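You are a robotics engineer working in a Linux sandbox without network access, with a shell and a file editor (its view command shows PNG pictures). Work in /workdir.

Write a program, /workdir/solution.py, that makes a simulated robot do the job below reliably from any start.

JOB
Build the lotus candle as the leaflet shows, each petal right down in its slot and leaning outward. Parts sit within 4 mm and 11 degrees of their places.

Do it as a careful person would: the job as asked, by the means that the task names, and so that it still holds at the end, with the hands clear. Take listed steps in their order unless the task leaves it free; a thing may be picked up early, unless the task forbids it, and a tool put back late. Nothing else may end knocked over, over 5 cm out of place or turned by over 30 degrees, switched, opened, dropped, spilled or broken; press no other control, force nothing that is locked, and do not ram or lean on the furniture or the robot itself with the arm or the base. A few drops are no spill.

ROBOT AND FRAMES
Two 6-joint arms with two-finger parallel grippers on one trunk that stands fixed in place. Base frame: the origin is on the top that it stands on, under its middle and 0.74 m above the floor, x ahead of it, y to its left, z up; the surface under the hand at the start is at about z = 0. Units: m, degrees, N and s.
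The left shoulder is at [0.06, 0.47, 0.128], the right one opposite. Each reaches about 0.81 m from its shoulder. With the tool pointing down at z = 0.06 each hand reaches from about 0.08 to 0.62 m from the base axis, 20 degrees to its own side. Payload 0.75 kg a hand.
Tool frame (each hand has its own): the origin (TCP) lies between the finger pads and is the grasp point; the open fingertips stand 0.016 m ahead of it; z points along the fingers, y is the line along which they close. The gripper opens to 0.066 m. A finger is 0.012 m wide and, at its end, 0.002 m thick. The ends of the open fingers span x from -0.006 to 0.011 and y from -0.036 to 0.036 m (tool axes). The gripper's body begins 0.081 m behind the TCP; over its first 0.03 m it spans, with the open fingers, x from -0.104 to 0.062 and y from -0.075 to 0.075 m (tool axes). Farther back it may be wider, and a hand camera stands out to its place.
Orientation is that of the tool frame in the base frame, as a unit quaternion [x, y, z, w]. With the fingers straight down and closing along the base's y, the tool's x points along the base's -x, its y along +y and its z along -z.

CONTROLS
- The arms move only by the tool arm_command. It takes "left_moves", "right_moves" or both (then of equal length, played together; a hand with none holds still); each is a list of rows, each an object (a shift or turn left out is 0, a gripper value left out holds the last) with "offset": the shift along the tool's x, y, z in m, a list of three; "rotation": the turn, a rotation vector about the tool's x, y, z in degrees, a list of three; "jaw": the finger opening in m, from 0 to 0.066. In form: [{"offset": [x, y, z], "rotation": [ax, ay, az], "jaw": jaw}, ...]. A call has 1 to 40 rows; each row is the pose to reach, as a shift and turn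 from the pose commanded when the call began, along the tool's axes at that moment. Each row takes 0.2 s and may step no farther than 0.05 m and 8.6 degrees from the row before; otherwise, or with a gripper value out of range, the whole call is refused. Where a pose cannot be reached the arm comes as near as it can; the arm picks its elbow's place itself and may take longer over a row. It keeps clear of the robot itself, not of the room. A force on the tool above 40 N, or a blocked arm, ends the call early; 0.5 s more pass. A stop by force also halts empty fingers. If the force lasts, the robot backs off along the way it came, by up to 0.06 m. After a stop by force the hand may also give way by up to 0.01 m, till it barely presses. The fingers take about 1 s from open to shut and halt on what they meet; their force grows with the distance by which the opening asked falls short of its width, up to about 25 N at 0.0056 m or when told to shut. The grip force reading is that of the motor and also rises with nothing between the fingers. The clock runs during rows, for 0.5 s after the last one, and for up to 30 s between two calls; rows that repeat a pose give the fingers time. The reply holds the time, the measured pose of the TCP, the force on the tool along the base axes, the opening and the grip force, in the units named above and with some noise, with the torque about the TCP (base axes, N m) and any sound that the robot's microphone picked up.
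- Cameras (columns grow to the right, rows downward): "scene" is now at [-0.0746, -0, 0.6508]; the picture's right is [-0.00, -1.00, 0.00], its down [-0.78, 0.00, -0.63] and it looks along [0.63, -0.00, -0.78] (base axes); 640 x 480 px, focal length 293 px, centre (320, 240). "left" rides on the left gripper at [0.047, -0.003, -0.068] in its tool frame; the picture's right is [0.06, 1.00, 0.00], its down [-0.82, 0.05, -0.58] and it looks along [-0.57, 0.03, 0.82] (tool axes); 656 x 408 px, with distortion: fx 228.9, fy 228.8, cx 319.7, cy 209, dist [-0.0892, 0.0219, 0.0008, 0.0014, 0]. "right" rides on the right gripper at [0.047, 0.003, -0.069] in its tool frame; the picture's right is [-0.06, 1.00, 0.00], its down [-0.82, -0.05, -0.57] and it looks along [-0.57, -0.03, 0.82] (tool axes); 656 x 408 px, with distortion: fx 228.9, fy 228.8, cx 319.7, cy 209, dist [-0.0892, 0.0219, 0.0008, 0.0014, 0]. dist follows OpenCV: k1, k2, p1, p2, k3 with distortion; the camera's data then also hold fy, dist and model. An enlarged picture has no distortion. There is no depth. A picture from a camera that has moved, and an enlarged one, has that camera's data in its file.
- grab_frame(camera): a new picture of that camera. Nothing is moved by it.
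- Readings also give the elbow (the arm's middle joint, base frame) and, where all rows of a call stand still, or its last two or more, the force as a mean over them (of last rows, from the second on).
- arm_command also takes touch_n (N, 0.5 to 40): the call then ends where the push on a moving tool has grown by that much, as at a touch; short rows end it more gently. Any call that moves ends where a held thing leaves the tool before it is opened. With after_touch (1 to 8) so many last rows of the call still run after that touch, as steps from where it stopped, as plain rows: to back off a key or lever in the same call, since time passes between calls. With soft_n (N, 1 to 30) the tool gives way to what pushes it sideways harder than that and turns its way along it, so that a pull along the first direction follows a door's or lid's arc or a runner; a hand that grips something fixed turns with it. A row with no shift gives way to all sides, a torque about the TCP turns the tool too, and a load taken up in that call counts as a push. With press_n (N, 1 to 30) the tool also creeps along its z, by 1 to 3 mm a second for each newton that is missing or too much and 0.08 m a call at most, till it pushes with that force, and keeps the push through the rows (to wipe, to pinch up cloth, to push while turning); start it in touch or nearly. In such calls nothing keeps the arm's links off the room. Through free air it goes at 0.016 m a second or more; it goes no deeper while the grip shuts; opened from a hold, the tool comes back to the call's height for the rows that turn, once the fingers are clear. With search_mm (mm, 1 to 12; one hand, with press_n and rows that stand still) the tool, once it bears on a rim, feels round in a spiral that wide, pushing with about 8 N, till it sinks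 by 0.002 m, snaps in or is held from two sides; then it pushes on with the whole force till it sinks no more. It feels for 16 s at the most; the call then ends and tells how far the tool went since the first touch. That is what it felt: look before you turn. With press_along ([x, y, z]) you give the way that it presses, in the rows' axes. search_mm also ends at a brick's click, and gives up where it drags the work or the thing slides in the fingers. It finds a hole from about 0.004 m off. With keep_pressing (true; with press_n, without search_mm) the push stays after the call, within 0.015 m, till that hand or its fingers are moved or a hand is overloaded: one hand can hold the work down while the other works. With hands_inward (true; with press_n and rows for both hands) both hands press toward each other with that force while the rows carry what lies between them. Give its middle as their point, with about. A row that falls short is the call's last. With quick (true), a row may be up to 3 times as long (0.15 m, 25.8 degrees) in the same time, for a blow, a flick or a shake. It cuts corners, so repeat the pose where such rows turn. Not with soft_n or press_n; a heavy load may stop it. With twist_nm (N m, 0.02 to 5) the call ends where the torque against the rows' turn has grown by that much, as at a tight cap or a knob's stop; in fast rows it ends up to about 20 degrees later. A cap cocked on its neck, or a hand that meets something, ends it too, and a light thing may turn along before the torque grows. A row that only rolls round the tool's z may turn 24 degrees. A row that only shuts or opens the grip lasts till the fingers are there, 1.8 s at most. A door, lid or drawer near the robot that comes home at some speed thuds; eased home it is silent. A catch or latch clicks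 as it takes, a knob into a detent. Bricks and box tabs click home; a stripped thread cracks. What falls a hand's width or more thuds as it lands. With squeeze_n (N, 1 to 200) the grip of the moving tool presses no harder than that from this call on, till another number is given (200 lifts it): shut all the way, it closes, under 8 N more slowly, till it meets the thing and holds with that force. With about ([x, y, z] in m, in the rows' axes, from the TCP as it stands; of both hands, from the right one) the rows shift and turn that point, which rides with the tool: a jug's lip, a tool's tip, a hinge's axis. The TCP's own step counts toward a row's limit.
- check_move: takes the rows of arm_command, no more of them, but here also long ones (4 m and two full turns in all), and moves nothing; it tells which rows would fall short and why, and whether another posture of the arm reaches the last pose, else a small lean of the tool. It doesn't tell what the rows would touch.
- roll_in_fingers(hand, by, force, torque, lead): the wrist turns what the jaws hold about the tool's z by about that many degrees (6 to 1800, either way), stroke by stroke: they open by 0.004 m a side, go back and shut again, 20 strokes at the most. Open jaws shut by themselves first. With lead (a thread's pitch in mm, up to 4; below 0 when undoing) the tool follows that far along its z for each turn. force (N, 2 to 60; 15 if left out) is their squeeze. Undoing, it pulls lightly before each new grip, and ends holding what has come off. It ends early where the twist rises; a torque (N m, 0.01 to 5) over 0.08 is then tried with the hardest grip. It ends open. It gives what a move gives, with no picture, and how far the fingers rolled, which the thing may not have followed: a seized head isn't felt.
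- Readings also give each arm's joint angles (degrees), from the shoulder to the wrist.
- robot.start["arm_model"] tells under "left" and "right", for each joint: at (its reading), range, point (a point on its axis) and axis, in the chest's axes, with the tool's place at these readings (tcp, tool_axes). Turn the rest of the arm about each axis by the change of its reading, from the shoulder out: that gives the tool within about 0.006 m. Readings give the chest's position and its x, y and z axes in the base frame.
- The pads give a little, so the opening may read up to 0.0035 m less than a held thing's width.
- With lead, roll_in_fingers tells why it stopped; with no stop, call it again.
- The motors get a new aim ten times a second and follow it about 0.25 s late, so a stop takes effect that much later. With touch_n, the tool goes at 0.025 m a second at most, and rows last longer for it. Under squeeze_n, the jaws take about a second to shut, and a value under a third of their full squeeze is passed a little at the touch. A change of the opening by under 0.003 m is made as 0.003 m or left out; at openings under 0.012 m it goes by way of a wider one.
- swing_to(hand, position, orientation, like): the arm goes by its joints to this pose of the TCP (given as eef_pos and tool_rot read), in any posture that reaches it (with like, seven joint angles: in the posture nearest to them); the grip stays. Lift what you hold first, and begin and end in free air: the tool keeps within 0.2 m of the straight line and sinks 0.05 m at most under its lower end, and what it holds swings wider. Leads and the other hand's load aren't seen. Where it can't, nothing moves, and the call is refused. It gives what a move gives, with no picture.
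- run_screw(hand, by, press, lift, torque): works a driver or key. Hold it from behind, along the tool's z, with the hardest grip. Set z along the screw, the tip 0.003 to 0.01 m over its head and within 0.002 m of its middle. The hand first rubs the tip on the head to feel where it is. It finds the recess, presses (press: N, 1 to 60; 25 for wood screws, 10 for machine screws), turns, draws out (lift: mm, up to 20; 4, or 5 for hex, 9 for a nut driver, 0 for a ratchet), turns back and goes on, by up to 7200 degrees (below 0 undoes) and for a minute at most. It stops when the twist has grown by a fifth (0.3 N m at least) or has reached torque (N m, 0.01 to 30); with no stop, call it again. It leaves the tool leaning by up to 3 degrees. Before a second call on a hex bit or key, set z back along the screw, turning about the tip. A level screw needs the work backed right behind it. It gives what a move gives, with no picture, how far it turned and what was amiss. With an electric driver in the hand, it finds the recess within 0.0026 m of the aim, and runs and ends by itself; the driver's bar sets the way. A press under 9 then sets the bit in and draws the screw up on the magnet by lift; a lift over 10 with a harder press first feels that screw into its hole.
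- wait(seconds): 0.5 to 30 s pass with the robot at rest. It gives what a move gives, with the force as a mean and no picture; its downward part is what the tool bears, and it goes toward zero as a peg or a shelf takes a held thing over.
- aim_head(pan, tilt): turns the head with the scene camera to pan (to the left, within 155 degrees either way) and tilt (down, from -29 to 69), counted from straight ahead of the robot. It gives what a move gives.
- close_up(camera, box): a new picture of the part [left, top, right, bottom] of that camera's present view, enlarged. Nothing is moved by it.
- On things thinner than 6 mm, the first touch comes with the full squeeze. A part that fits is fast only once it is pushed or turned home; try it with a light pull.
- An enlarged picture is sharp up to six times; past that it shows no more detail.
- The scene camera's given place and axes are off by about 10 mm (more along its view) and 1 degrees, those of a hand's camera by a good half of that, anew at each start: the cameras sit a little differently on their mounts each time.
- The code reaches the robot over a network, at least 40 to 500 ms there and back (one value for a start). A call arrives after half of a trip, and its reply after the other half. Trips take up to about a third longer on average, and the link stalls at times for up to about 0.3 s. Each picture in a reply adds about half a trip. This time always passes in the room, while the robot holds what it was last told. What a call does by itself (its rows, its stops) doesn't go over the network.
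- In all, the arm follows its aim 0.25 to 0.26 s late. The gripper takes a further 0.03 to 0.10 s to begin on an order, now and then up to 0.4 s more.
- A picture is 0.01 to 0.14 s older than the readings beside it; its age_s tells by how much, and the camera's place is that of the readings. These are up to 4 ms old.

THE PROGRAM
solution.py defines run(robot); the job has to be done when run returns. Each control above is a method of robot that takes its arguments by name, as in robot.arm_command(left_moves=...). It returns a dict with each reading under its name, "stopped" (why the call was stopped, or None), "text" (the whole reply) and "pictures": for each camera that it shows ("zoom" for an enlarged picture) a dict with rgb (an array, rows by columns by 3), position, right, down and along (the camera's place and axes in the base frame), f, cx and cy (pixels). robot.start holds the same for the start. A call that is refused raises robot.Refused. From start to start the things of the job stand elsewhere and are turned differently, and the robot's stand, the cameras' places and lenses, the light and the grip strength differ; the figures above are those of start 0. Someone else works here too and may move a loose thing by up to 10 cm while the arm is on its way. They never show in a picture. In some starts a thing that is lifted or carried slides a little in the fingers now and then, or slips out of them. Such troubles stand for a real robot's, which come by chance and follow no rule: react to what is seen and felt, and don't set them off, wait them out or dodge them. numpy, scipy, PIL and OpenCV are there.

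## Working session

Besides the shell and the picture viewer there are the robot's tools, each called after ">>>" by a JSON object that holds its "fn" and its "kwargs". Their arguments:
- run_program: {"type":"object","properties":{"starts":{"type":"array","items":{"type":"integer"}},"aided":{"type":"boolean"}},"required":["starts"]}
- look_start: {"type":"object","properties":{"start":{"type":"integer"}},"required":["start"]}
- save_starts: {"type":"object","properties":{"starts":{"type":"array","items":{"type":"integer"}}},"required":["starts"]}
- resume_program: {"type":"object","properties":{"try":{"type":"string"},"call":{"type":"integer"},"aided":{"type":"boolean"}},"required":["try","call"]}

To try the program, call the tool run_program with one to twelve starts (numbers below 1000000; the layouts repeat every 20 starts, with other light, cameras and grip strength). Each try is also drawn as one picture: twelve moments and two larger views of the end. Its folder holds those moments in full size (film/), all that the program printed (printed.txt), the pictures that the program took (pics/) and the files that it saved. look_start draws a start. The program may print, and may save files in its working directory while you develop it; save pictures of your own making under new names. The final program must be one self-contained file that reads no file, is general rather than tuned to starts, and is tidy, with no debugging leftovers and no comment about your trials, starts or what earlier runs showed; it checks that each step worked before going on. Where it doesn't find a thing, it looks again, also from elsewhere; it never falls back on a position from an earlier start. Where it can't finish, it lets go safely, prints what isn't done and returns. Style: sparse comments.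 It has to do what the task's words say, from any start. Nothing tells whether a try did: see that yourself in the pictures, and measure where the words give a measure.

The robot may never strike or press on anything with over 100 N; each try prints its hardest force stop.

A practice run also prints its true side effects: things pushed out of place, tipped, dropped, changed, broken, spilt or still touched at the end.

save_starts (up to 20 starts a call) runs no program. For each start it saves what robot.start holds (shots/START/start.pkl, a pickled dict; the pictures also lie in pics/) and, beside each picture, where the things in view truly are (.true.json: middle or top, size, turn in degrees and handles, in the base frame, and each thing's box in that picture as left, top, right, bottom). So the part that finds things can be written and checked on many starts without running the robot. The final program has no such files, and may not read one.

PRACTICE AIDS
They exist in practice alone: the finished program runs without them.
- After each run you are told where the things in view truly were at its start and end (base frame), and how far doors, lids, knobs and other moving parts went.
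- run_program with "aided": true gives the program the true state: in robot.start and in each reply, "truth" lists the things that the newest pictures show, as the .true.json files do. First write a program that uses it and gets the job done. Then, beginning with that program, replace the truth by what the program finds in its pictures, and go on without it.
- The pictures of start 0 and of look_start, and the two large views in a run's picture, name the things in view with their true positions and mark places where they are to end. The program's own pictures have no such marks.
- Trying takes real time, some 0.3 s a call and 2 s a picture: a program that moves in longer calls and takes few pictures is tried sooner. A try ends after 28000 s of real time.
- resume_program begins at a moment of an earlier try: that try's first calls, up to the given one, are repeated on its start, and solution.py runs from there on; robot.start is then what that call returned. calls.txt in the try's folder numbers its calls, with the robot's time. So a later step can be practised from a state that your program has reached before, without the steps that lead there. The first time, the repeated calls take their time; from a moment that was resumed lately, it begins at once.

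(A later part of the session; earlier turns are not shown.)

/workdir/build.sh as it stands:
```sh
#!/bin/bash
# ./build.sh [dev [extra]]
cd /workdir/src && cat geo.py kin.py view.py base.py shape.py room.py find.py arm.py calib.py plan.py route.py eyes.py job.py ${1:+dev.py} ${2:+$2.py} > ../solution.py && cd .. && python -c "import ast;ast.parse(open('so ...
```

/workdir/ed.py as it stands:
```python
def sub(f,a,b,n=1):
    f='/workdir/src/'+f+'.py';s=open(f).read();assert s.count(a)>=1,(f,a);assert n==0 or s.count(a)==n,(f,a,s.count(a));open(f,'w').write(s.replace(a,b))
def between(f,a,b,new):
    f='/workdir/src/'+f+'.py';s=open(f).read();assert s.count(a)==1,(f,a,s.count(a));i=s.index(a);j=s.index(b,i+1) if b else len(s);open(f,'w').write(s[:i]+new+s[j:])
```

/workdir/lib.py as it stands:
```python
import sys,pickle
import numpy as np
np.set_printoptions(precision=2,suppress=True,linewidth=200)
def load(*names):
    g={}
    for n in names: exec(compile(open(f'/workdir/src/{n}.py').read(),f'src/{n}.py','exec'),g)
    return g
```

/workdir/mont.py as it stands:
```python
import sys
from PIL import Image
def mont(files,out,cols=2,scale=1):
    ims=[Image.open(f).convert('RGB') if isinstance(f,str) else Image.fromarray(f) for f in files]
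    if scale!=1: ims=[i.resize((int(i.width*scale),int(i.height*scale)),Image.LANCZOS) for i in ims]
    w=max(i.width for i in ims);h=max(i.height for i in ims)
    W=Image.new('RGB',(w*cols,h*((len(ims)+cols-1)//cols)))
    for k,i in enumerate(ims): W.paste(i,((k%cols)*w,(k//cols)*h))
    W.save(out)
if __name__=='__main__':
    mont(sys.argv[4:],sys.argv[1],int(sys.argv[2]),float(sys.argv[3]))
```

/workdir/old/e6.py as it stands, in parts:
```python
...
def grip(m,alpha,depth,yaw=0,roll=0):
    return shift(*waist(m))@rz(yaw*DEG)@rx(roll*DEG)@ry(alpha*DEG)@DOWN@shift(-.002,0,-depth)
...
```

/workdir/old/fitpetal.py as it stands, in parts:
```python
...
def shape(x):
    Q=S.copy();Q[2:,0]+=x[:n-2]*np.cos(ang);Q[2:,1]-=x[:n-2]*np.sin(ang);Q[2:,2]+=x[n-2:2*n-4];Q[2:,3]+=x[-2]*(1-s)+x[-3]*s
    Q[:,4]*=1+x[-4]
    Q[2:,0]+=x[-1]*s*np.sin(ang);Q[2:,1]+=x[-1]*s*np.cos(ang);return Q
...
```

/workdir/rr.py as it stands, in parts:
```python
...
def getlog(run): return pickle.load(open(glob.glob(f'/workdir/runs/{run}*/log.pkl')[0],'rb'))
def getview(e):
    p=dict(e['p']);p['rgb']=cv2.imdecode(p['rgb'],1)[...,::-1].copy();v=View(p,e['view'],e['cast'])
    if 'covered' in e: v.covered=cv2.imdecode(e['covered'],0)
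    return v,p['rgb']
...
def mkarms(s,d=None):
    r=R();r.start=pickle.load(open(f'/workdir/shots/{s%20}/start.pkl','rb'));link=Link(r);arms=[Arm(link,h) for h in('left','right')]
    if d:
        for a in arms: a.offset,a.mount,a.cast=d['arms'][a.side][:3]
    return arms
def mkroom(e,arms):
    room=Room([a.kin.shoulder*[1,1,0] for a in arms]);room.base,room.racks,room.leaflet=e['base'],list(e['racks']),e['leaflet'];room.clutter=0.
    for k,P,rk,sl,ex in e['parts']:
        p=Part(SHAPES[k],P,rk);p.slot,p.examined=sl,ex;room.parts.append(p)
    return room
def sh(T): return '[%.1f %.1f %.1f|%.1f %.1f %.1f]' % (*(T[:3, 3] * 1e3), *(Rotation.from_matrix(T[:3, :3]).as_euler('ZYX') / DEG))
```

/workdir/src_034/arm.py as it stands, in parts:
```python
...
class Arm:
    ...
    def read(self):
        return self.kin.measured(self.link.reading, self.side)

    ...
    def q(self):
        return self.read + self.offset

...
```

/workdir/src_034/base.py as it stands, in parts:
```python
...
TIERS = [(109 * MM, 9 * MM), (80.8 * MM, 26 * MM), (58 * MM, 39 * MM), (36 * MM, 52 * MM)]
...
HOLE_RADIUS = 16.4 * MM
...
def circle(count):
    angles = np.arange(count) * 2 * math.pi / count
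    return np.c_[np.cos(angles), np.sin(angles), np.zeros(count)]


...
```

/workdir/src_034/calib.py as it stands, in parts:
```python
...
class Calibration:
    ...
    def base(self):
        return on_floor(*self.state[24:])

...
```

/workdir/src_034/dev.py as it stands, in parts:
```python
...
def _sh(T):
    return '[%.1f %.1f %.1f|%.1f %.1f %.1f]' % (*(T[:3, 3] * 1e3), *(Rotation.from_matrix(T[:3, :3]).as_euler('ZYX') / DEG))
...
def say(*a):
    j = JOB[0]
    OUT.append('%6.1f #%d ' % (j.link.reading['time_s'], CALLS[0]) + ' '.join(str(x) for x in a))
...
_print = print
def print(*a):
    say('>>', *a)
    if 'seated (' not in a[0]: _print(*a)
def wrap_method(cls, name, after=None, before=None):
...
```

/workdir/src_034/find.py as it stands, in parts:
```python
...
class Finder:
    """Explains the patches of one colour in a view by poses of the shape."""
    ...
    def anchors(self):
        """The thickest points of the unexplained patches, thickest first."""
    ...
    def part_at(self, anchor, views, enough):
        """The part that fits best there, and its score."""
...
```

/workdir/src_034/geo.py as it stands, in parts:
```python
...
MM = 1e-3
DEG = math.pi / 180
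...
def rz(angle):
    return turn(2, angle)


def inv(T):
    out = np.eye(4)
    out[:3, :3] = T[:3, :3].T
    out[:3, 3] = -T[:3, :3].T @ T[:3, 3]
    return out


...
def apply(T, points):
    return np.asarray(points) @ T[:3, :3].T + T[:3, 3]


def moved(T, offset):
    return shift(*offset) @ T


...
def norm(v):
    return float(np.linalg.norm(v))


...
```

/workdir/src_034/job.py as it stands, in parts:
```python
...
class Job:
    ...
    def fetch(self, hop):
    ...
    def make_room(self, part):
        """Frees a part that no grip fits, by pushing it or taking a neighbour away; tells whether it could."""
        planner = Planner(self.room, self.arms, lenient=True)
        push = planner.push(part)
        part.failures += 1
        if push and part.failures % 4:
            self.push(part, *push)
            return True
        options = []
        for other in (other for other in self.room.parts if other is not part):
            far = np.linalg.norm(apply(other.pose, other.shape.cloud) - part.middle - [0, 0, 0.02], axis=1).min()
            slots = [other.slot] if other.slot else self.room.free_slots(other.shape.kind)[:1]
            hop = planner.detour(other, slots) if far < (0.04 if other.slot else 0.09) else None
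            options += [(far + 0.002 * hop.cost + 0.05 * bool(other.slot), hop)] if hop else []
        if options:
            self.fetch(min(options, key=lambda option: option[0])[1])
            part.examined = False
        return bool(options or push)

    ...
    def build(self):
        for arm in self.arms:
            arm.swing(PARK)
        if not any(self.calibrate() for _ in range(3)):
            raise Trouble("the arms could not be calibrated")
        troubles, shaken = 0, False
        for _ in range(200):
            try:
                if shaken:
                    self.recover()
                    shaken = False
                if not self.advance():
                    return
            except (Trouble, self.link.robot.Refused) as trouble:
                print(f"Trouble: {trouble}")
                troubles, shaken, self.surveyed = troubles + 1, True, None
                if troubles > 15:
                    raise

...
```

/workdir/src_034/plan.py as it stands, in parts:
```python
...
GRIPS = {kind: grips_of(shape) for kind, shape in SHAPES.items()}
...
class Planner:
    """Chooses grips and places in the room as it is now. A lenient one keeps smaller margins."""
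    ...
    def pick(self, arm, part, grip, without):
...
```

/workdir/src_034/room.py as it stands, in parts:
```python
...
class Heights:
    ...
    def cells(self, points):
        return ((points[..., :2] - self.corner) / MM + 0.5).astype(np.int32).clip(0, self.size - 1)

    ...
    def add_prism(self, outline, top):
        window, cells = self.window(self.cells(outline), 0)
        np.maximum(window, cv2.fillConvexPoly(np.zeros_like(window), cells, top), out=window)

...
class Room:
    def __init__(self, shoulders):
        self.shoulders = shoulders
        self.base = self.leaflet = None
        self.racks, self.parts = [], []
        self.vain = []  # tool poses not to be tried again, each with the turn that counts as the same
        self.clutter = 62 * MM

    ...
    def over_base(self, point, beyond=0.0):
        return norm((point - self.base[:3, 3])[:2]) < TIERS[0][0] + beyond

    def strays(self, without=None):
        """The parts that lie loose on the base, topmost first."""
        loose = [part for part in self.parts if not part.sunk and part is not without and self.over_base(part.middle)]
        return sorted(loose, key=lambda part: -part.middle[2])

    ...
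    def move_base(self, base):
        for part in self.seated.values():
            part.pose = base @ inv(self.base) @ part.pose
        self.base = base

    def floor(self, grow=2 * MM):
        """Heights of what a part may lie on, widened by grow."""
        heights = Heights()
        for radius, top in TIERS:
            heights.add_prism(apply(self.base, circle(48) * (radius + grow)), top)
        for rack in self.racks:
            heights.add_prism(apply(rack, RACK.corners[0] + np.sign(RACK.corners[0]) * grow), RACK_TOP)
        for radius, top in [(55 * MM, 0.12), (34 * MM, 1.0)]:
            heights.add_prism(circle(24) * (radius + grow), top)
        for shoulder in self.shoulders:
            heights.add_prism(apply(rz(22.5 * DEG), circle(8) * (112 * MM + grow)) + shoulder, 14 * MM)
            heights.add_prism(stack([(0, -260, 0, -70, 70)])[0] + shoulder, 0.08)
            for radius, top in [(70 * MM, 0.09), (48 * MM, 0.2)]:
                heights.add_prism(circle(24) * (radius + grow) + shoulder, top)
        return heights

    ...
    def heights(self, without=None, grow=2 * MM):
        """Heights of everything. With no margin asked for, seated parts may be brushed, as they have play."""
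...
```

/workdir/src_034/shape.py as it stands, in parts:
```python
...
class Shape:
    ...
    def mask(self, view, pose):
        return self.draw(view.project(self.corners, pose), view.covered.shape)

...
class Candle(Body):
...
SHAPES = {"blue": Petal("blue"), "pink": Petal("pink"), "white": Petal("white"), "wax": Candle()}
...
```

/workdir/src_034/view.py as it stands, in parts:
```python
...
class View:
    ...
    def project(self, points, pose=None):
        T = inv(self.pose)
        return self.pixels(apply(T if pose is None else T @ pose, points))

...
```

```bash
cd /workdir && python - <<'E'
from ed import *
sub('room','''            heights.add_prism(apply(self.base, circle(48) * (radius + grow)), top)
''','''            heights.add_prism(apply(self.base, circle(48) * (radius + grow)), top)
        hole = heights.cells(apply(self.base, circle(24) * (HOLE_RADIUS + MM - grow)))
        cv2.fillConvexPoly(heights.grid, hole, TIERS[-1][1] - Candle.depth)
''')
E
cat > t44.py <<'E'
from rr import *
d=getlog('034_start81'); arms=mkarms(81,d)
out=[]
for ns in [(206,207),(211,212),(216,217),(281,282),(286,287)]:
    e=d['log'][ns[0]]; room=mkroom(e['room'],arms); room.parts=[p for p in room.parts if p.slot]
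    views=[getview(d['log'][n])[0] for n in ns]
    f=Finder(views[0],SHAPES['white'],room,room.parts)
    Finder(views[1],SHAPES['white'],room,room.parts)
    a=sorted(f.anchors(),key=lambda a:norm(a-views[0].project(room.base[:3,3]+[0,0,.07])))[0]
    p,s=f.part_at(a,views,.85); print(ns,'%.2f'%s,sh(inv(room.base)@p.pose))
    for n,v in zip(ns,views):
        im=getview(d['log'][n])[1].copy()
        c,_=cv2.findContours(p.shape.mask(v,p.pose),cv2.RETR_EXTERNAL,cv2.CHAIN_APPROX_NONE); cv2.drawContours(im,c,-1,(255,255,0),1); out.append(cv2.resize(im,(400,250)))
cv2.imwrite('v/a.png',np.vstack([np.hstack(out[i:i+4]+[out[0]*0]*(4-len(out[i:i+4]))) for i in range(0,len(out),4)])[...,::-1])
E
python t44.py;  grep -nE "DROP|identify|plan|lay|seat |>>|CALL|search|push|make_room" runs/034_start88/dev.txt | cut -c1-170 | awk '/DROP/{f++} f==3' | tail -22
```

```text
(206, 207) 0.61 [15.5 1.9 40.2|19.5 -61.3 -1.8]
(211, 212) 0.59 [15.3 1.7 39.5|19.7 -60.9 -2.5]
(216, 217) 0.60 [15.1 2.4 40.8|20.0 -61.3 -1.7]
756:2848.4 #1148 plan 2s None
757:2848.4 #1148 plan 3s None
758:2848.4 #1148 make_room 
762:2877.0 #1154 lay [120.0 266.2 1.6|-90.0 38.8 0.0]
770:2917.5 #1171 identify 1s [399, 400] ('[235.9 -45.9 28.3|50.5 87.7 -158.1]', False)
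771:2917.5 #1171 plan 0s w41 left L [120.0 269.1 2.0|-90.0 53.9 0.0]->('blue', 5) p-20 k0.3 c2.1 open13
775:2939.3 #1179 seat ('blue', 5)
786:2963.5 #1191 >> The blue petal is seated (13 of 19).
789:2971.4 #1199 plan 2s None
790:2971.4 #1199 plan 9s w41 left L [235.9 -45.9 28.3|50.5 87.7 -158.1]->('table', ('pink', 4)) p-65 k4.0 c10.7 open6
795:3004.4 #1206 lay [119.0 77.1 4.0|120.0 64.7 0.0]
798:3022.9 #1211 plan 0s w37 left L [119.2 76.7 2.3|120.0 68.8 0.0]->('pink', 4) p-30 k0.0 c1.1 open13
802:3040.3 #1219 seat ('pink', 4)
812:3062.4 #1230 >> The pink petal is seated (14 of 19).
815:3069.7 #1238 plan 1s w31 right R [354.1 -220.9 8.2|-16.4 3.5 -0.0]->('white', 1) p-10 k0.6 c0.6 open13
819:3088.4 #1244 seat ('white', 1)
830:3108.8 #1254 >> The white petal is seated (15 of 19).
831:3108.8 #1254 plan 1s w31 right R [326.7 -322.2 8.1|-16.2 3.5 0.2]->('white', 3) p-10 k0.0 c0.7 open13
835:3125.1 #1260 seat ('white', 3)
849:3153.1 #1277 >> The white petal is seated (16 of 19).
850:3153.1 #1277 plan 0s w31 right R [340.4 -271.4 8.1|-17.4 3.5 0.0]->('white', 2) p-10 k0.0 c0.8 open13
854:3166.7 #1283 seat ('white', 2)Traceback (most recent call last):
  File "/workdir/t44.py", line 9, in <module>
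    a=sorted(f.anchors(),key=lambda a:norm(a-views[0].project(room.base[:3,3]+[0,0,.07])))[0]
      ~~~~~~~~~~~~~~~~~~~~~~~~~~~~~~~~~~~~~~~~~~~~~~~~~~~~~~~~~~~~~~~~~~~~~~~~~~~~~~~~~~~~^^^
IndexError: list index out of range
```

View /workdir/v/a.png

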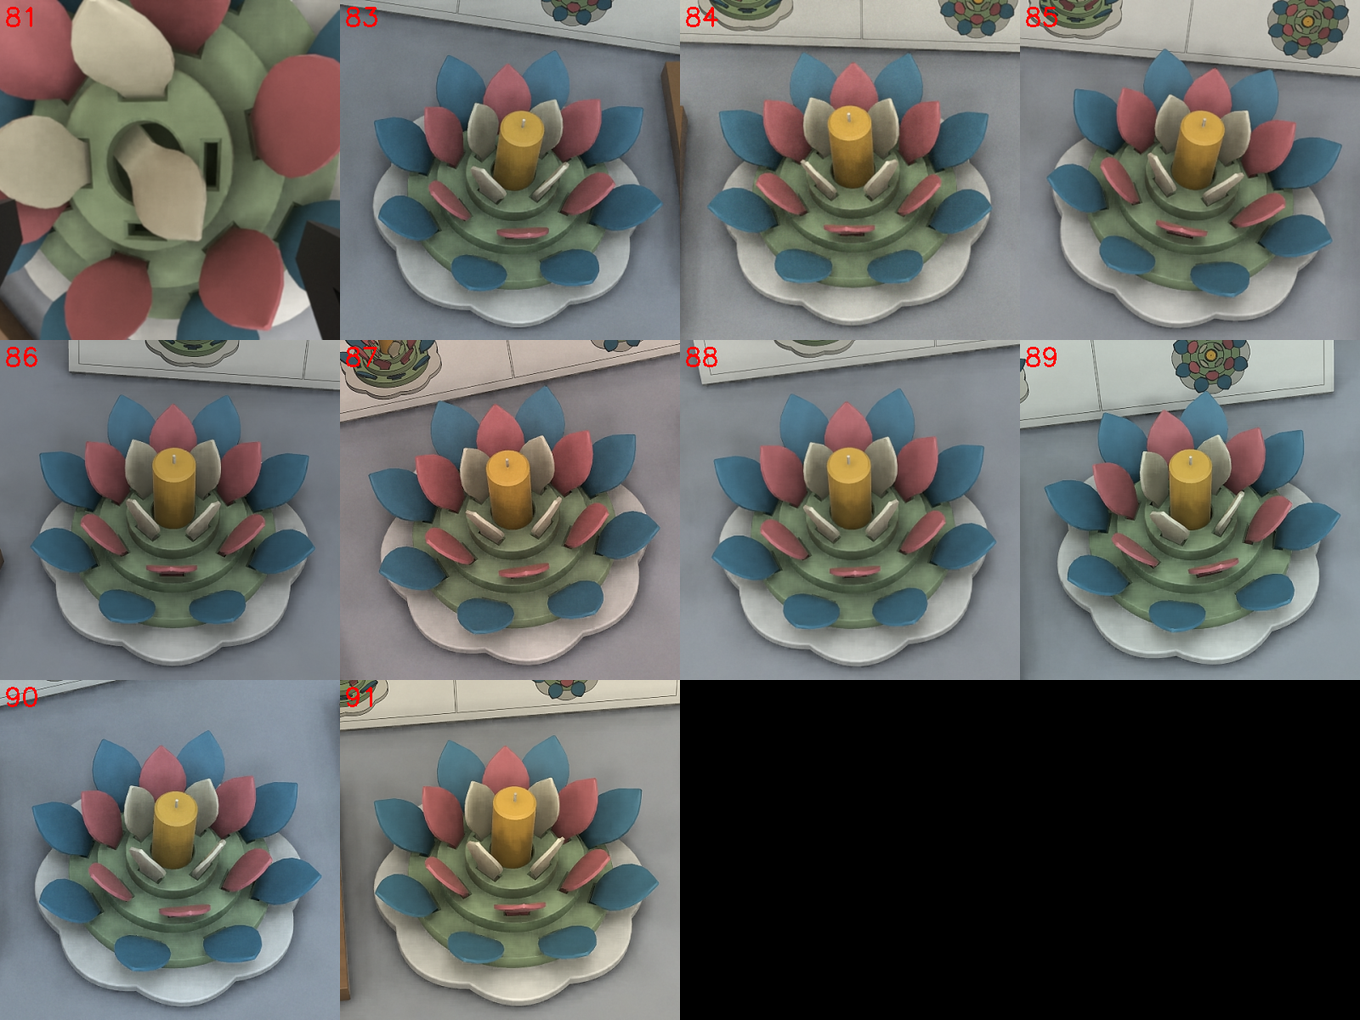

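```bash
cd /workdir && sed -i 's/,(281,282),(286,287)\]/,(286,287)]/' t44.py && cat >> t44.py <<'E'
P=p
for ns in (206,286):
  room=mkroom(d['log'][ns]['room'],arms); room.parts=[q for q in room.parts if q.slot or q.shape.kind=='wax' or not room.over_base(q.middle)]+[P]; P.examined=True
  for len_ in (0,1):
    pl=Planner(room,arms,len_)
    hs=sorted(filter(None,(pl.pick(a,P,g,P) for g in GRIPS['white'] for a in arms)),key=lambda h:h.cost)
    print(len(room.seated),len_,len(hs),[(round(h.cost,1),int(h.grip.width*1e3),int(h.grip.pitch/DEG)) for h in hs[:6]])
E
python t44.py
```

```text
(206, 207) 0.61 [15.5 1.9 40.2|19.5 -61.3 -1.8]
(211, 212) 0.59 [15.3 1.7 39.5|19.7 -60.9 -2.5]
(216, 217) 0.60 [15.1 2.4 40.8|20.0 -61.3 -1.7]
(286, 287) 0.66 [15.7 -0.3 41.5|1.3 -66.1 0.3]
17 0 0 []
17 1 0 []
16 0 129 [(np.float64(0.7), 31, 30), (np.float64(0.7), 31, 30), (np.float64(0.7), 31, 30), (np.float64(0.7), 31, 30), (np.float64(0.7), 31, 40), (np.float64(0.7), 31, 40)]
16 1 245 [(np.float64(0.7), 31, 20), (np.float64(0.7), 31, 20), (np.float64(0.7), 31, 30), (np.float64(0.7), 31, 30), (np.float64(0.7), 31, 30), (np.float64(0.7), 31, 30)]
```

View /workdir/v/a.png

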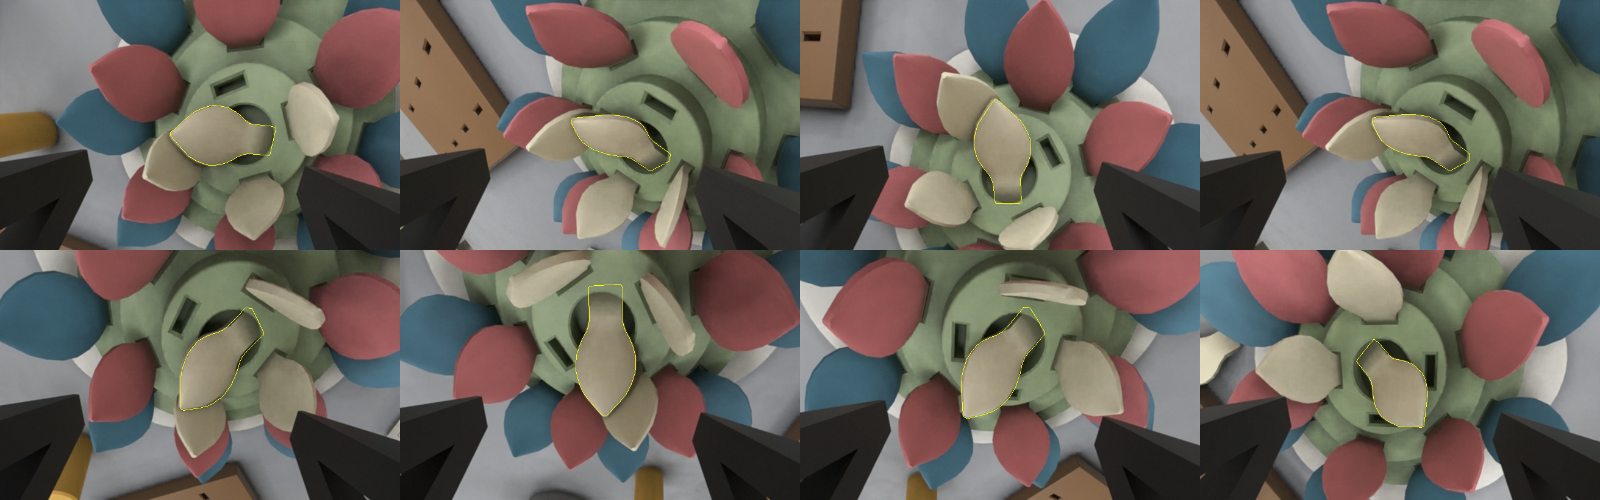

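```bash
cd /workdir && python - <<'E'
from ed import *
sub('room','''        """The parts that lie loose on the base, topmost first."""
        loose = [part for part in self.parts if not part.sunk and part is not without and self.over_base(part.middle)]
''','''        """The parts that lie loose on the base or wedged against it, topmost first."""
        loose = [part for part in self.parts if not part.sunk and part is not without
                 and (self.over_base(part.middle) or any(norm(part.middle - spot) < 0.02 for spot in self.wedged))]
''')
sub('room','''        self.racks, self.parts = [], []
''','''        self.racks, self.parts, self.wedged = [], [], []
''')
sub('job','''            self.fetch(min(options, key=lambda option: option[0])[1])
''','''            hop = min(options, key=lambda option: option[0])[1]
            self.room.wedged += [part.middle] * bool(hop.part.slot)
            self.fetch(hop)
''')
sub('job','range(200)','range(300)')
sub('job','troubles > 15','troubles > 25')
E
cat > rec.py <<'E'
import sys,re,glob
for f in sorted(glob.glob(f'runs/{sys.argv[1]}*/dev.txt')):
    L=open(f).read().split('\n'); i=0
    while i<len(L):
        if 'DROP' in L[i] or 'left the tool' in L[i] and 'CALL' in L[i]:
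            t0=float(L[i].split()[0]); ev=[]; j=i+1
            while j<len(L) and 'DROP' not in L[j] and ' plan ' not in L[j][:20]+' x' or False:
                if j>=len(L)-1: break
                j+=1
            out=[]
            for l in L[i+1:]:
                if not l or 'DROP' in l: break
                w=l.split()
                if w[2]=='identify': out.append('id'+('(none)' if 'None' in l else ''))
                elif w[2] in('push','make_room','search','set_down','follow_base'): out.append(w[2])
                elif w[2]=='lay': out.append('lay')
                elif w[2]=='plan' and len(w)>4 and w[4]!='None': out.append(w[4]+w[6])
                elif 'is seated' in l: out.append('OK')
                elif '>>' in l and 'dropped' not in l and 'built' not in l: out.append('!'+l.split('>> ')[1].replace('Trouble: ','')[:22]+'!')
            s=' '.join(out); s=re.sub(r'( ?w\d+R OK)+',' .',s); print(f.split('/')[1][4:],int(t0),s[:int(sys.argv[2]) if len(sys.argv)>2 else 330])
        i+=1
E
python rec.py 034 | grep -v start81
```

```text
start83 215 id w51L lay . w41L OK . w41L OK w16L lay w41L w41L OK id . w37R
start83 683  . w16L lay w37L
start83 785 id w37L lay w37L OK w37R !The pink petal is not ! id w37L OK . w31R
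start83 1073  . search id w16L w16L lay w31L w31L OK id w31L OK
start84 344 id w41L OK w41L lay w41L OK . w37R
start84 591 id . w37L
start84 738 id w37L lay w37L OK . w31R
start84 900 id . w16L w16L lay id w31L w31L lay w31L w31L OK id w31L OK
start85 546 id w41L lay w41L OK w37R
start85 700 id . w37R
start85 965 id id w37L w37L lay w37L lay w37L OK w16L lay id w37L OK . w31R
start85 1442 id w31L w31L lay w31L w31L lay w31L w31L OK id w31L OK
start86 129 id . w41L OK w16L lay id w41L lay w41L OK id w37R
start86 594 id . w37L
start86 807 id w37L OK w41L lay w37L OK . w31R
start86 1006 id . w31L w31L !the grip missed the wh! search id w16L w16L !The white petal is not! id w7L w8L lay id w31L w31L lay w31L w31L OK id w31L OK
start87 331 id w41L OK w41L OK id . w37R
start87 506 id w16L lay . w37L
start87 692 id w8L w8L lay id w37L OK w16L lay w37L OK . w31R
start87 964 id . w31L w31L lay w31L w31L OK id w31L OK
start88 458 id w41L lay w41L OK w16L w16L w16L w16L lay w16L lay id w41L OK . w37R
start88 873  . w37R
start88 1021 id w48L !the grip missed the pi! id make_room lay id make_room lay w41L w41L OK id make_room lay w41L OK id make_room lay w41L OK id make_room lay w41L OK id make_room lay w41L OK id make_room lay w41L OK id make_room lay w41L OK id make_room lay w41L OK id make_room lay w41L OK id make_room lay w41L OK id make_room lay w41L OK 
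start88 3172 id . w31L w31L lay w31L w31L OK id w31L OK
start89 191 id . w41L OK . w41L lay w41L OK w41L lay w41L OK w37R
start89 620 id w37L OK . w37R
start89 805 id w37L lay w37L OK . w31R
start89 1024 id w31L OK id w31L OK
start90 401 id w41L OK w41L lay w41L OK w16L lay w41L OK id id w37R
start90 721 id . w37L OK w37L
start90 923 id w16L lay id w37L lay id w37L OK make_room push id w48L !the grip missed the pi! id w48L !the grip missed the pi! id w37L lay w37L OK w31R
start90 1341 id . w31L OK id w31L OK
start91 359 id(none) !no blue petal where on! id w41L lay w41L OK . w44L lay w41L OK . w37R
start91 766 id make_room push id make_room push id w16L lay . w37R
start91 1008 id . w37L OK make_room push search id w41L lay lay w16L lay id w37L OK . w31R
start91 1358 id . w31L w31L lay w31L w31L OK id w31L OK
```

```bash
cd /workdir && grep -l "calibrated False" runs/0[23]*/dev.txt; grep -l follow_base runs/0[23]*/dev.txt; python - <<'E'
import glob,pickle,numpy as np
for f in sorted(glob.glob('runs/0[23]*/log.pkl')):
    try: d=pickle.load(open(f,'rb'))
    except Exception as e: continue
    B=[e['room']['base'][:2,3] for e in d['log'][22:] if e['room']['base'] is not None]
    if B and np.ptp(B,axis=0).max()>.003: print(f,np.round(np.ptp(B,axis=0)*1e3))
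E
grep -H "not as expected" runs/0{21,22,23,25,28,33}*/printed.txt | sed 's/runs.//; s/.printed.txt//' | sort | uniq -c | awk '{print $1,$2,$3}' | tr '\n' ';'
```

```text
runs/026_start58/dev.txt
runs/023_start23/log.pkl [0. 4.]
runs/026_start56/log.pkl [25. 14.]
runs/026_start58/log.pkl [21. 85.]
runs/033_start74/log.pkl [3. 4.]
1 021_start18:The blue;1 022_start15:The blue;1 022_start9:The blue;1 023_start29:The blue;1 025_start41:The blue;1 033_start75:The blue;2 033_start78:The blue;1 033_start96:The pink;
```

```bash
cd /workdir && grep -nE "calibrated|cal |survey|plan|seat |>>| base " runs/026_start58/dev.txt | cut -c1-150 | head -60; grep -B4 -A3 "not as expected" runs/0{21_start18,22_start15,22_start9,23_start29,25_start41,33_start75,33_start78}/dev.txt -h | grep -E "plan|identify|not as|part " | cut -c1-150
```

```text
1:  18.5 #10   v2 cal left 0.79 [ 0.1 -0.1 -0.2  0.7 -1.3  0.6] misfit 0.1
2:  23.0 #12   v3 cal left 0.80 [ 0.3  0.3 -0.2 -0.2 -1.3  2.2] misfit 0.2
3: 197.6 #78 calibrated False [336.2 -121.3 0.0|-7.3 0.0 0.0]
4: 215.1 #86   v34 cal left 0.80 [ 0.1 -0.1 -0.2  0.6 -1.4  0.6] misfit 0.1
5: 220.1 #88   v35 cal left 0.90 [ 0.3  0.2 -0.1 -0.  -1.3  2.1] misfit 0.2
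6: 225.0 #90   v36 cal left 0.80 [ 0.3  0.   0.  -0.  -0.7  2.1] misfit 0.4
7: 229.9 #92   v37 cal left 0.80 [ 0.3  0.1 -0.   0.  -0.7  2.1] misfit 0.7
8: 233.6 #94   v38 cal left 0.76 [ 0.3  0.1 -0.1  0.  -0.7  2.1] misfit 0.5
9: 238.8 #96   v39 cal left 0.87 [ 0.3  0.1 -0.   0.  -0.7  2.1] misfit 0.8
10: 243.3 #98   v40 cal left 0.85 [ 0.3  0.   0.  -0.  -0.7  2.1] misfit 1.3
11: 247.3 #100   v41 cal left 0.83 [ 0.3  0.   0.  -0.  -0.7  2.1] misfit 1.2
12: 268.7 #107   v43 cal right 0.90 [-1.4  0.4  0.5  3.2  0.5 -4.8] misfit 1.1
13: 273.7 #109   v44 cal right 0.84 [-2.  -0.5  0.7  3.7  1.2 -4. ] misfit 1.1
14: 279.0 #111   v45 cal right 0.83 [-2.  -0.4  0.5  3.8  1.4 -3.8] misfit 1.3
15: 282.9 #113   v46 cal right 0.81 [-2.  -0.6  0.8  3.8  1.1 -3.7] misfit 1.5
16: 288.1 #115   v47 cal right 0.90 [-2.  -0.5  0.7  3.8  1.2 -3.7] misfit 1.6
17: 293.6 #117   v48 cal right 0.90 [-2.  -0.5  0.7  3.8  1.2 -3.6] misfit 1.8
18: 297.5 #119   v49 cal right 0.86 [-1.9 -0.5  0.7  3.8  1.1 -3.6] misfit 2.1
19: 302.3 #121   v50 cal right 0.87 [-1.9 -0.4  0.7  3.8  1.2 -3.6] misfit 1.9
20: 309.8 #128 calibrated True [318.6 -35.8 0.0|-14.1 0.0 0.0]
21: 309.8 #133   v54 base 0.83 n384 [-0.1 -0.0 0.1|0.0 0.0 0.0]
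22: 309.8 #133 survey 4s v54 2 blR(305,217) blR(338,155) blR(391,204) blR(277,122) blR(243,183) blL(267,325) blL(550,173) blR(160,218) piR(246,-336) p
29: 345.8 #141 plan 4s left R [287.5 207.5 8.1|29.0 3.5 -0.0]->('blue', 2) p-10 k0.0 c0.0 open13
33: 365.3 #147 seat ('blue', 2)
35: 370.2 #150   v62 base 0.79 n141 [-1.0 0.1 -0.3|0.0 0.1 0.0]
37: 374.1 #152   v63 base 0.87 n110 [-0.7 -0.4 -0.0|-0.0 0.1 -0.0]
43: 384.7 #159 >> The blue petal is seated (1 of 19).
44: 384.7 #159 plan 4s left R [259.4 112.6 8.1|28.3 3.5 0.0]->('blue', 4) p0 k0.0 c0.1 open13
48: 401.8 #165 seat ('blue', 4)
50: 411.4 #169   v69 base 0.89 n243 [0.3 -0.8 0.6|0.1 0.1 -0.0]
52: 415.4 #171   v70 base 0.84 n140 [0.3 -0.8 0.3|0.0 -0.0 0.0]
59: 424.7 #177 >> The blue petal is seated (2 of 19).
60: 424.7 #177 plan 4s left R [320.9 146.1 8.1|28.7 3.5 0.0]->('blue', 6) p-30 k0.0 c0.4 open13
64: 446.3 #184 seat ('blue', 6)
66: 452.5 #187   v76 base 0.79 n33 [1.6 0.2 -0.1|0.0 0.0 -0.2]
67: 452.5 #188   v77 base 0.83 n471 [-0.1 -0.0 0.1|-0.0 -0.1 0.0]
69: 457.0 #190   v78 base 0.90 n72 [0.8 0.1 0.2|0.2 -0.0 0.0]
72: 464.0 #195   v79 base 0.94 n66 [0.4 0.6 0.0|0.2 0.0 -0.0]
81: 477.4 #204 >> The blue petal is seated (3 of 19).
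82: 477.4 #204 plan 4s left R [374.1 195.0 8.1|28.7 3.5 0.0]->('blue', 0) p-30 k0.0 c0.6 open13
86: 495.5 #210 seat ('blue', 0)
88: 499.9 #213   v85 base 0.53 n34 [-0.3 1.0 0.0|0.0 -0.0 -0.2]
89: 499.9 #214   v86 base 0.83 n527 [0.2 0.1 -0.3|0.1 -0.1 0.0]
91: 504.4 #216   v87 base 0.90 n81 [-0.2 0.4 0.1|0.1 0.2 0.0]
98: 516.6 #224 >> The blue petal is seated (4 of 19).
99: 516.6 #224 plan 5s left R [226.1 174.0 8.1|29.1 3.5 0.0]->('blue', 3) p-10 k0.0 c0.0 open13
103: 534.1 #230 seat ('blue', 3)
108: 540.6 #233 >> Trouble: dropped
110: 548.1 #242   v93 base 0.87 n575 [0.3 0.1 -0.4|0.1 -0.1 -0.0]
111: 548.1 #243 survey 3s v94 2 blL(277,189) blL(548,175) blL(266,326) blR(160,218) piR(246,-336) piR(316,-340) piR(242,-406) piR(312,-410) piR(239,-4
115: 564.1 #247 plan 4s left R [140.1 215.4 8.2|8.3 3.6 0.1]->('blue', 1) p-10 k0.0 c0.0 open13
117: 573.6 #249 >> The blue petal is not as expected; looking again.
121: 581.5 #253 plan 4s left L [277.5 357.0 1.5|-102.6 28.1 6.2]->('blue', 3) p-9 k0.0 c0.7 open13
125: 601.9 #259 seat ('blue', 3)
127: 608.2 #262   v103 base 0.92 n253 [-0.4 -0.6 -0.2|0.1 0.1 0.0]
129: 612.1 #264   v104 base 0.80 n70 [0.1 -1.0 0.1|-0.1 -0.1 0.1]
136: 622.6 #271 >> The blue petal is seated (5 of 19).
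137: 622.6 #271 plan 4s left L [236.3 189.4 21.5|-1.9 52.9 -0.0]->('blue', 7) p-30 k0.0 c1.1 open13
141: 642.7 #278 seat ('blue', 7)
143: 647.4 #281   v110 base 0.89 n121 [0.5 1.2 -0.7|0.1 -0.1 -0.1]
 334.9 #160 plan 4s left R [141.3 215.7 8.1|8.1 3.6 0.1]->('blue', 1) p10 k0.6 c1.1 open13
 348.7 #163   v58 part 0.39 n70 [3.2 4.4 0.2|0.4 0.3 0.7]
 348.7 #163 >> The blue petal is not as expected; looking again.
 312.6 #165 plan 4s left R [157.3 278.3 8.0|-0.7 3.5 -0.1]->('blue', 3) p-9 k0.0 c0.0 open13
 321.1 #167   v62 part 0.21 n71 [-0.2 5.8 -0.1|0.0 -0.1 -0.2]
 321.1 #167 >> The blue petal is not as expected; looking again.
 327.8 #171 identify 2s [63, 64] ('[154.7 280.8 0.8|13.2 25.3 0.5]', False)
 552.2 #270 plan 5s left L [303.8 122.9 39.3|-99.1 -43.5 -141.6]->('table', ('blue', 5)) p-180 k1.0 c6.5 open13
 570.7 #274   v88 part 0.14 n70 [-1.2 2.0 -1.2|2.8 -2.3 -2.3]
 570.7 #274 >> The blue petal is not as expected; looking again.
 582.9 #278 identify 0s [89, 90] ('[307.2 122.7 37.0|-69.0 -40.2 179.7]', False)
 478.3 #218   v75 part 1.00 n76 [0.0 0.0 -0.2|-0.1 0.1 -0.0]
 484.9 #221 plan 0s right L [80.4 153.9 2.0|-60.0 53.9 -0.0]->('blue', 7) p-20 k0.0 c0.1 open13
 502.4 #226   v76 part 0.00 n86 [0.0 0.0 0.0|0.0 0.0 0.0]
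 502.4 #226 >> The blue petal is not as expected; looking again.
 521.5 #232 identify 0s [77, 78] ('[71.9 203.7 3.1|-52.0 54.8 3.7]', False)
 374.2 #180 plan 3s left R [270.2 390.7 8.2|109.0 3.6 -0.3]->('blue', 5) p-10 k0.0 c0.0 open13
 389.0 #183   v68 part 0.01 n71 [0.1 0.1 0.0|0.0 -0.0 -0.0]
 389.0 #183 >> The blue petal is not as expected; looking again.
 396.8 #187 identify 0s [69, 70] ('[283.4 469.7 1.5|-92.8 53.1 -0.0]', False)
 121.7 #63 identify 1s [24, 25] ('[450.5 294.3 1.6|-13.7 52.7 0.6]', False)
 121.7 #63 plan 5s w41 left R [157.4 278.1 8.1|-0.5 3.6 -0.2]->('blue', 2) p-10 k0.0 c0.3 open13
 135.0 #65   v26 part 0.23 n71 [2.0 4.8 -1.0|0.1 -0.5 -0.0]
 135.0 #65 >> The blue petal is not as expected; looking again.
 142.2 #69 identify 1s [27, 28] ('[156.3 280.6 0.8|10.7 24.7 0.2]', False)
 332.1 #179 plan 2s w41 left R [141.6 215.7 8.1|8.7 3.5 0.0]->('blue', 1) p10 k0.6 c1.1 open13
 343.7 #182   v69 part 0.37 n70 [2.5 3.5 0.5|-0.4 0.4 2.6]
 343.7 #182 >> The blue petal is not as expected; looking again.
 351.2 #186 identify 1s [70, 71] ('[135.5 217.0 0.8|11.5 25.8 0.2]', False)
 385.6 #197   v74 part 0.99 n87 [-0.1 0.0 -0.2|-0.1 0.0 -0.1]
 391.6 #200 plan 2s w41 right L [159.6 -26.1 2.0|-120.0 53.9 0.0]->('blue', 7) p-20 k0.0 c0.1 open13
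 410.0 #205   v75 part 0.00 n87 [0.0 0.0 -0.0|0.0 0.0 0.0]
 410.0 #205 >> The blue petal is not as expected; looking again.
 419.4 #209 identify 0s [76, 77] ('[116.7 42.2 1.5|-86.8 52.9 -0.2]', False)
```

```bash
cd /workdir && cat > src/x4.py <<'E'


# ---- experiment: the base is not where the program thinks
X = {}
_seat = Job.seat
def xseat(self, *a):
    if not X:
        rng = X['rng'] = np.random.default_rng(int(self.link.robot.start['pictures']['scene']['rgb'].sum()))
        X['at'] = {0, int(rng.integers(1, 8)), int(rng.integers(8, 19))}
    n, rng = len(self.room.seated), X['rng']
    if n in X['at']:
        X['at'].remove(n)
        B = self.room.base
        for _ in range(200):
            d = rng.uniform(.015, .1) * circle(36)[rng.integers(36)]
            if d[0] < .01 and abs(d[1]) < .06: break
        t = rng.uniform(-35, 35)
        _print('MOVE', n, np.round(d * 1e3), round(t)); say('MOVE', _sh(B))
        self.room.move_base(moved(B @ rz(t * DEG), d))
        return
    return _seat(self, *a)
Job.seat = xseat
wrap_method(Eyes, 'track_base', lambda s, r, t, *a: say('tracked', _sh(s.room.base)))
E
./build.sh dev x4
```

```text
2776 solution.py
```

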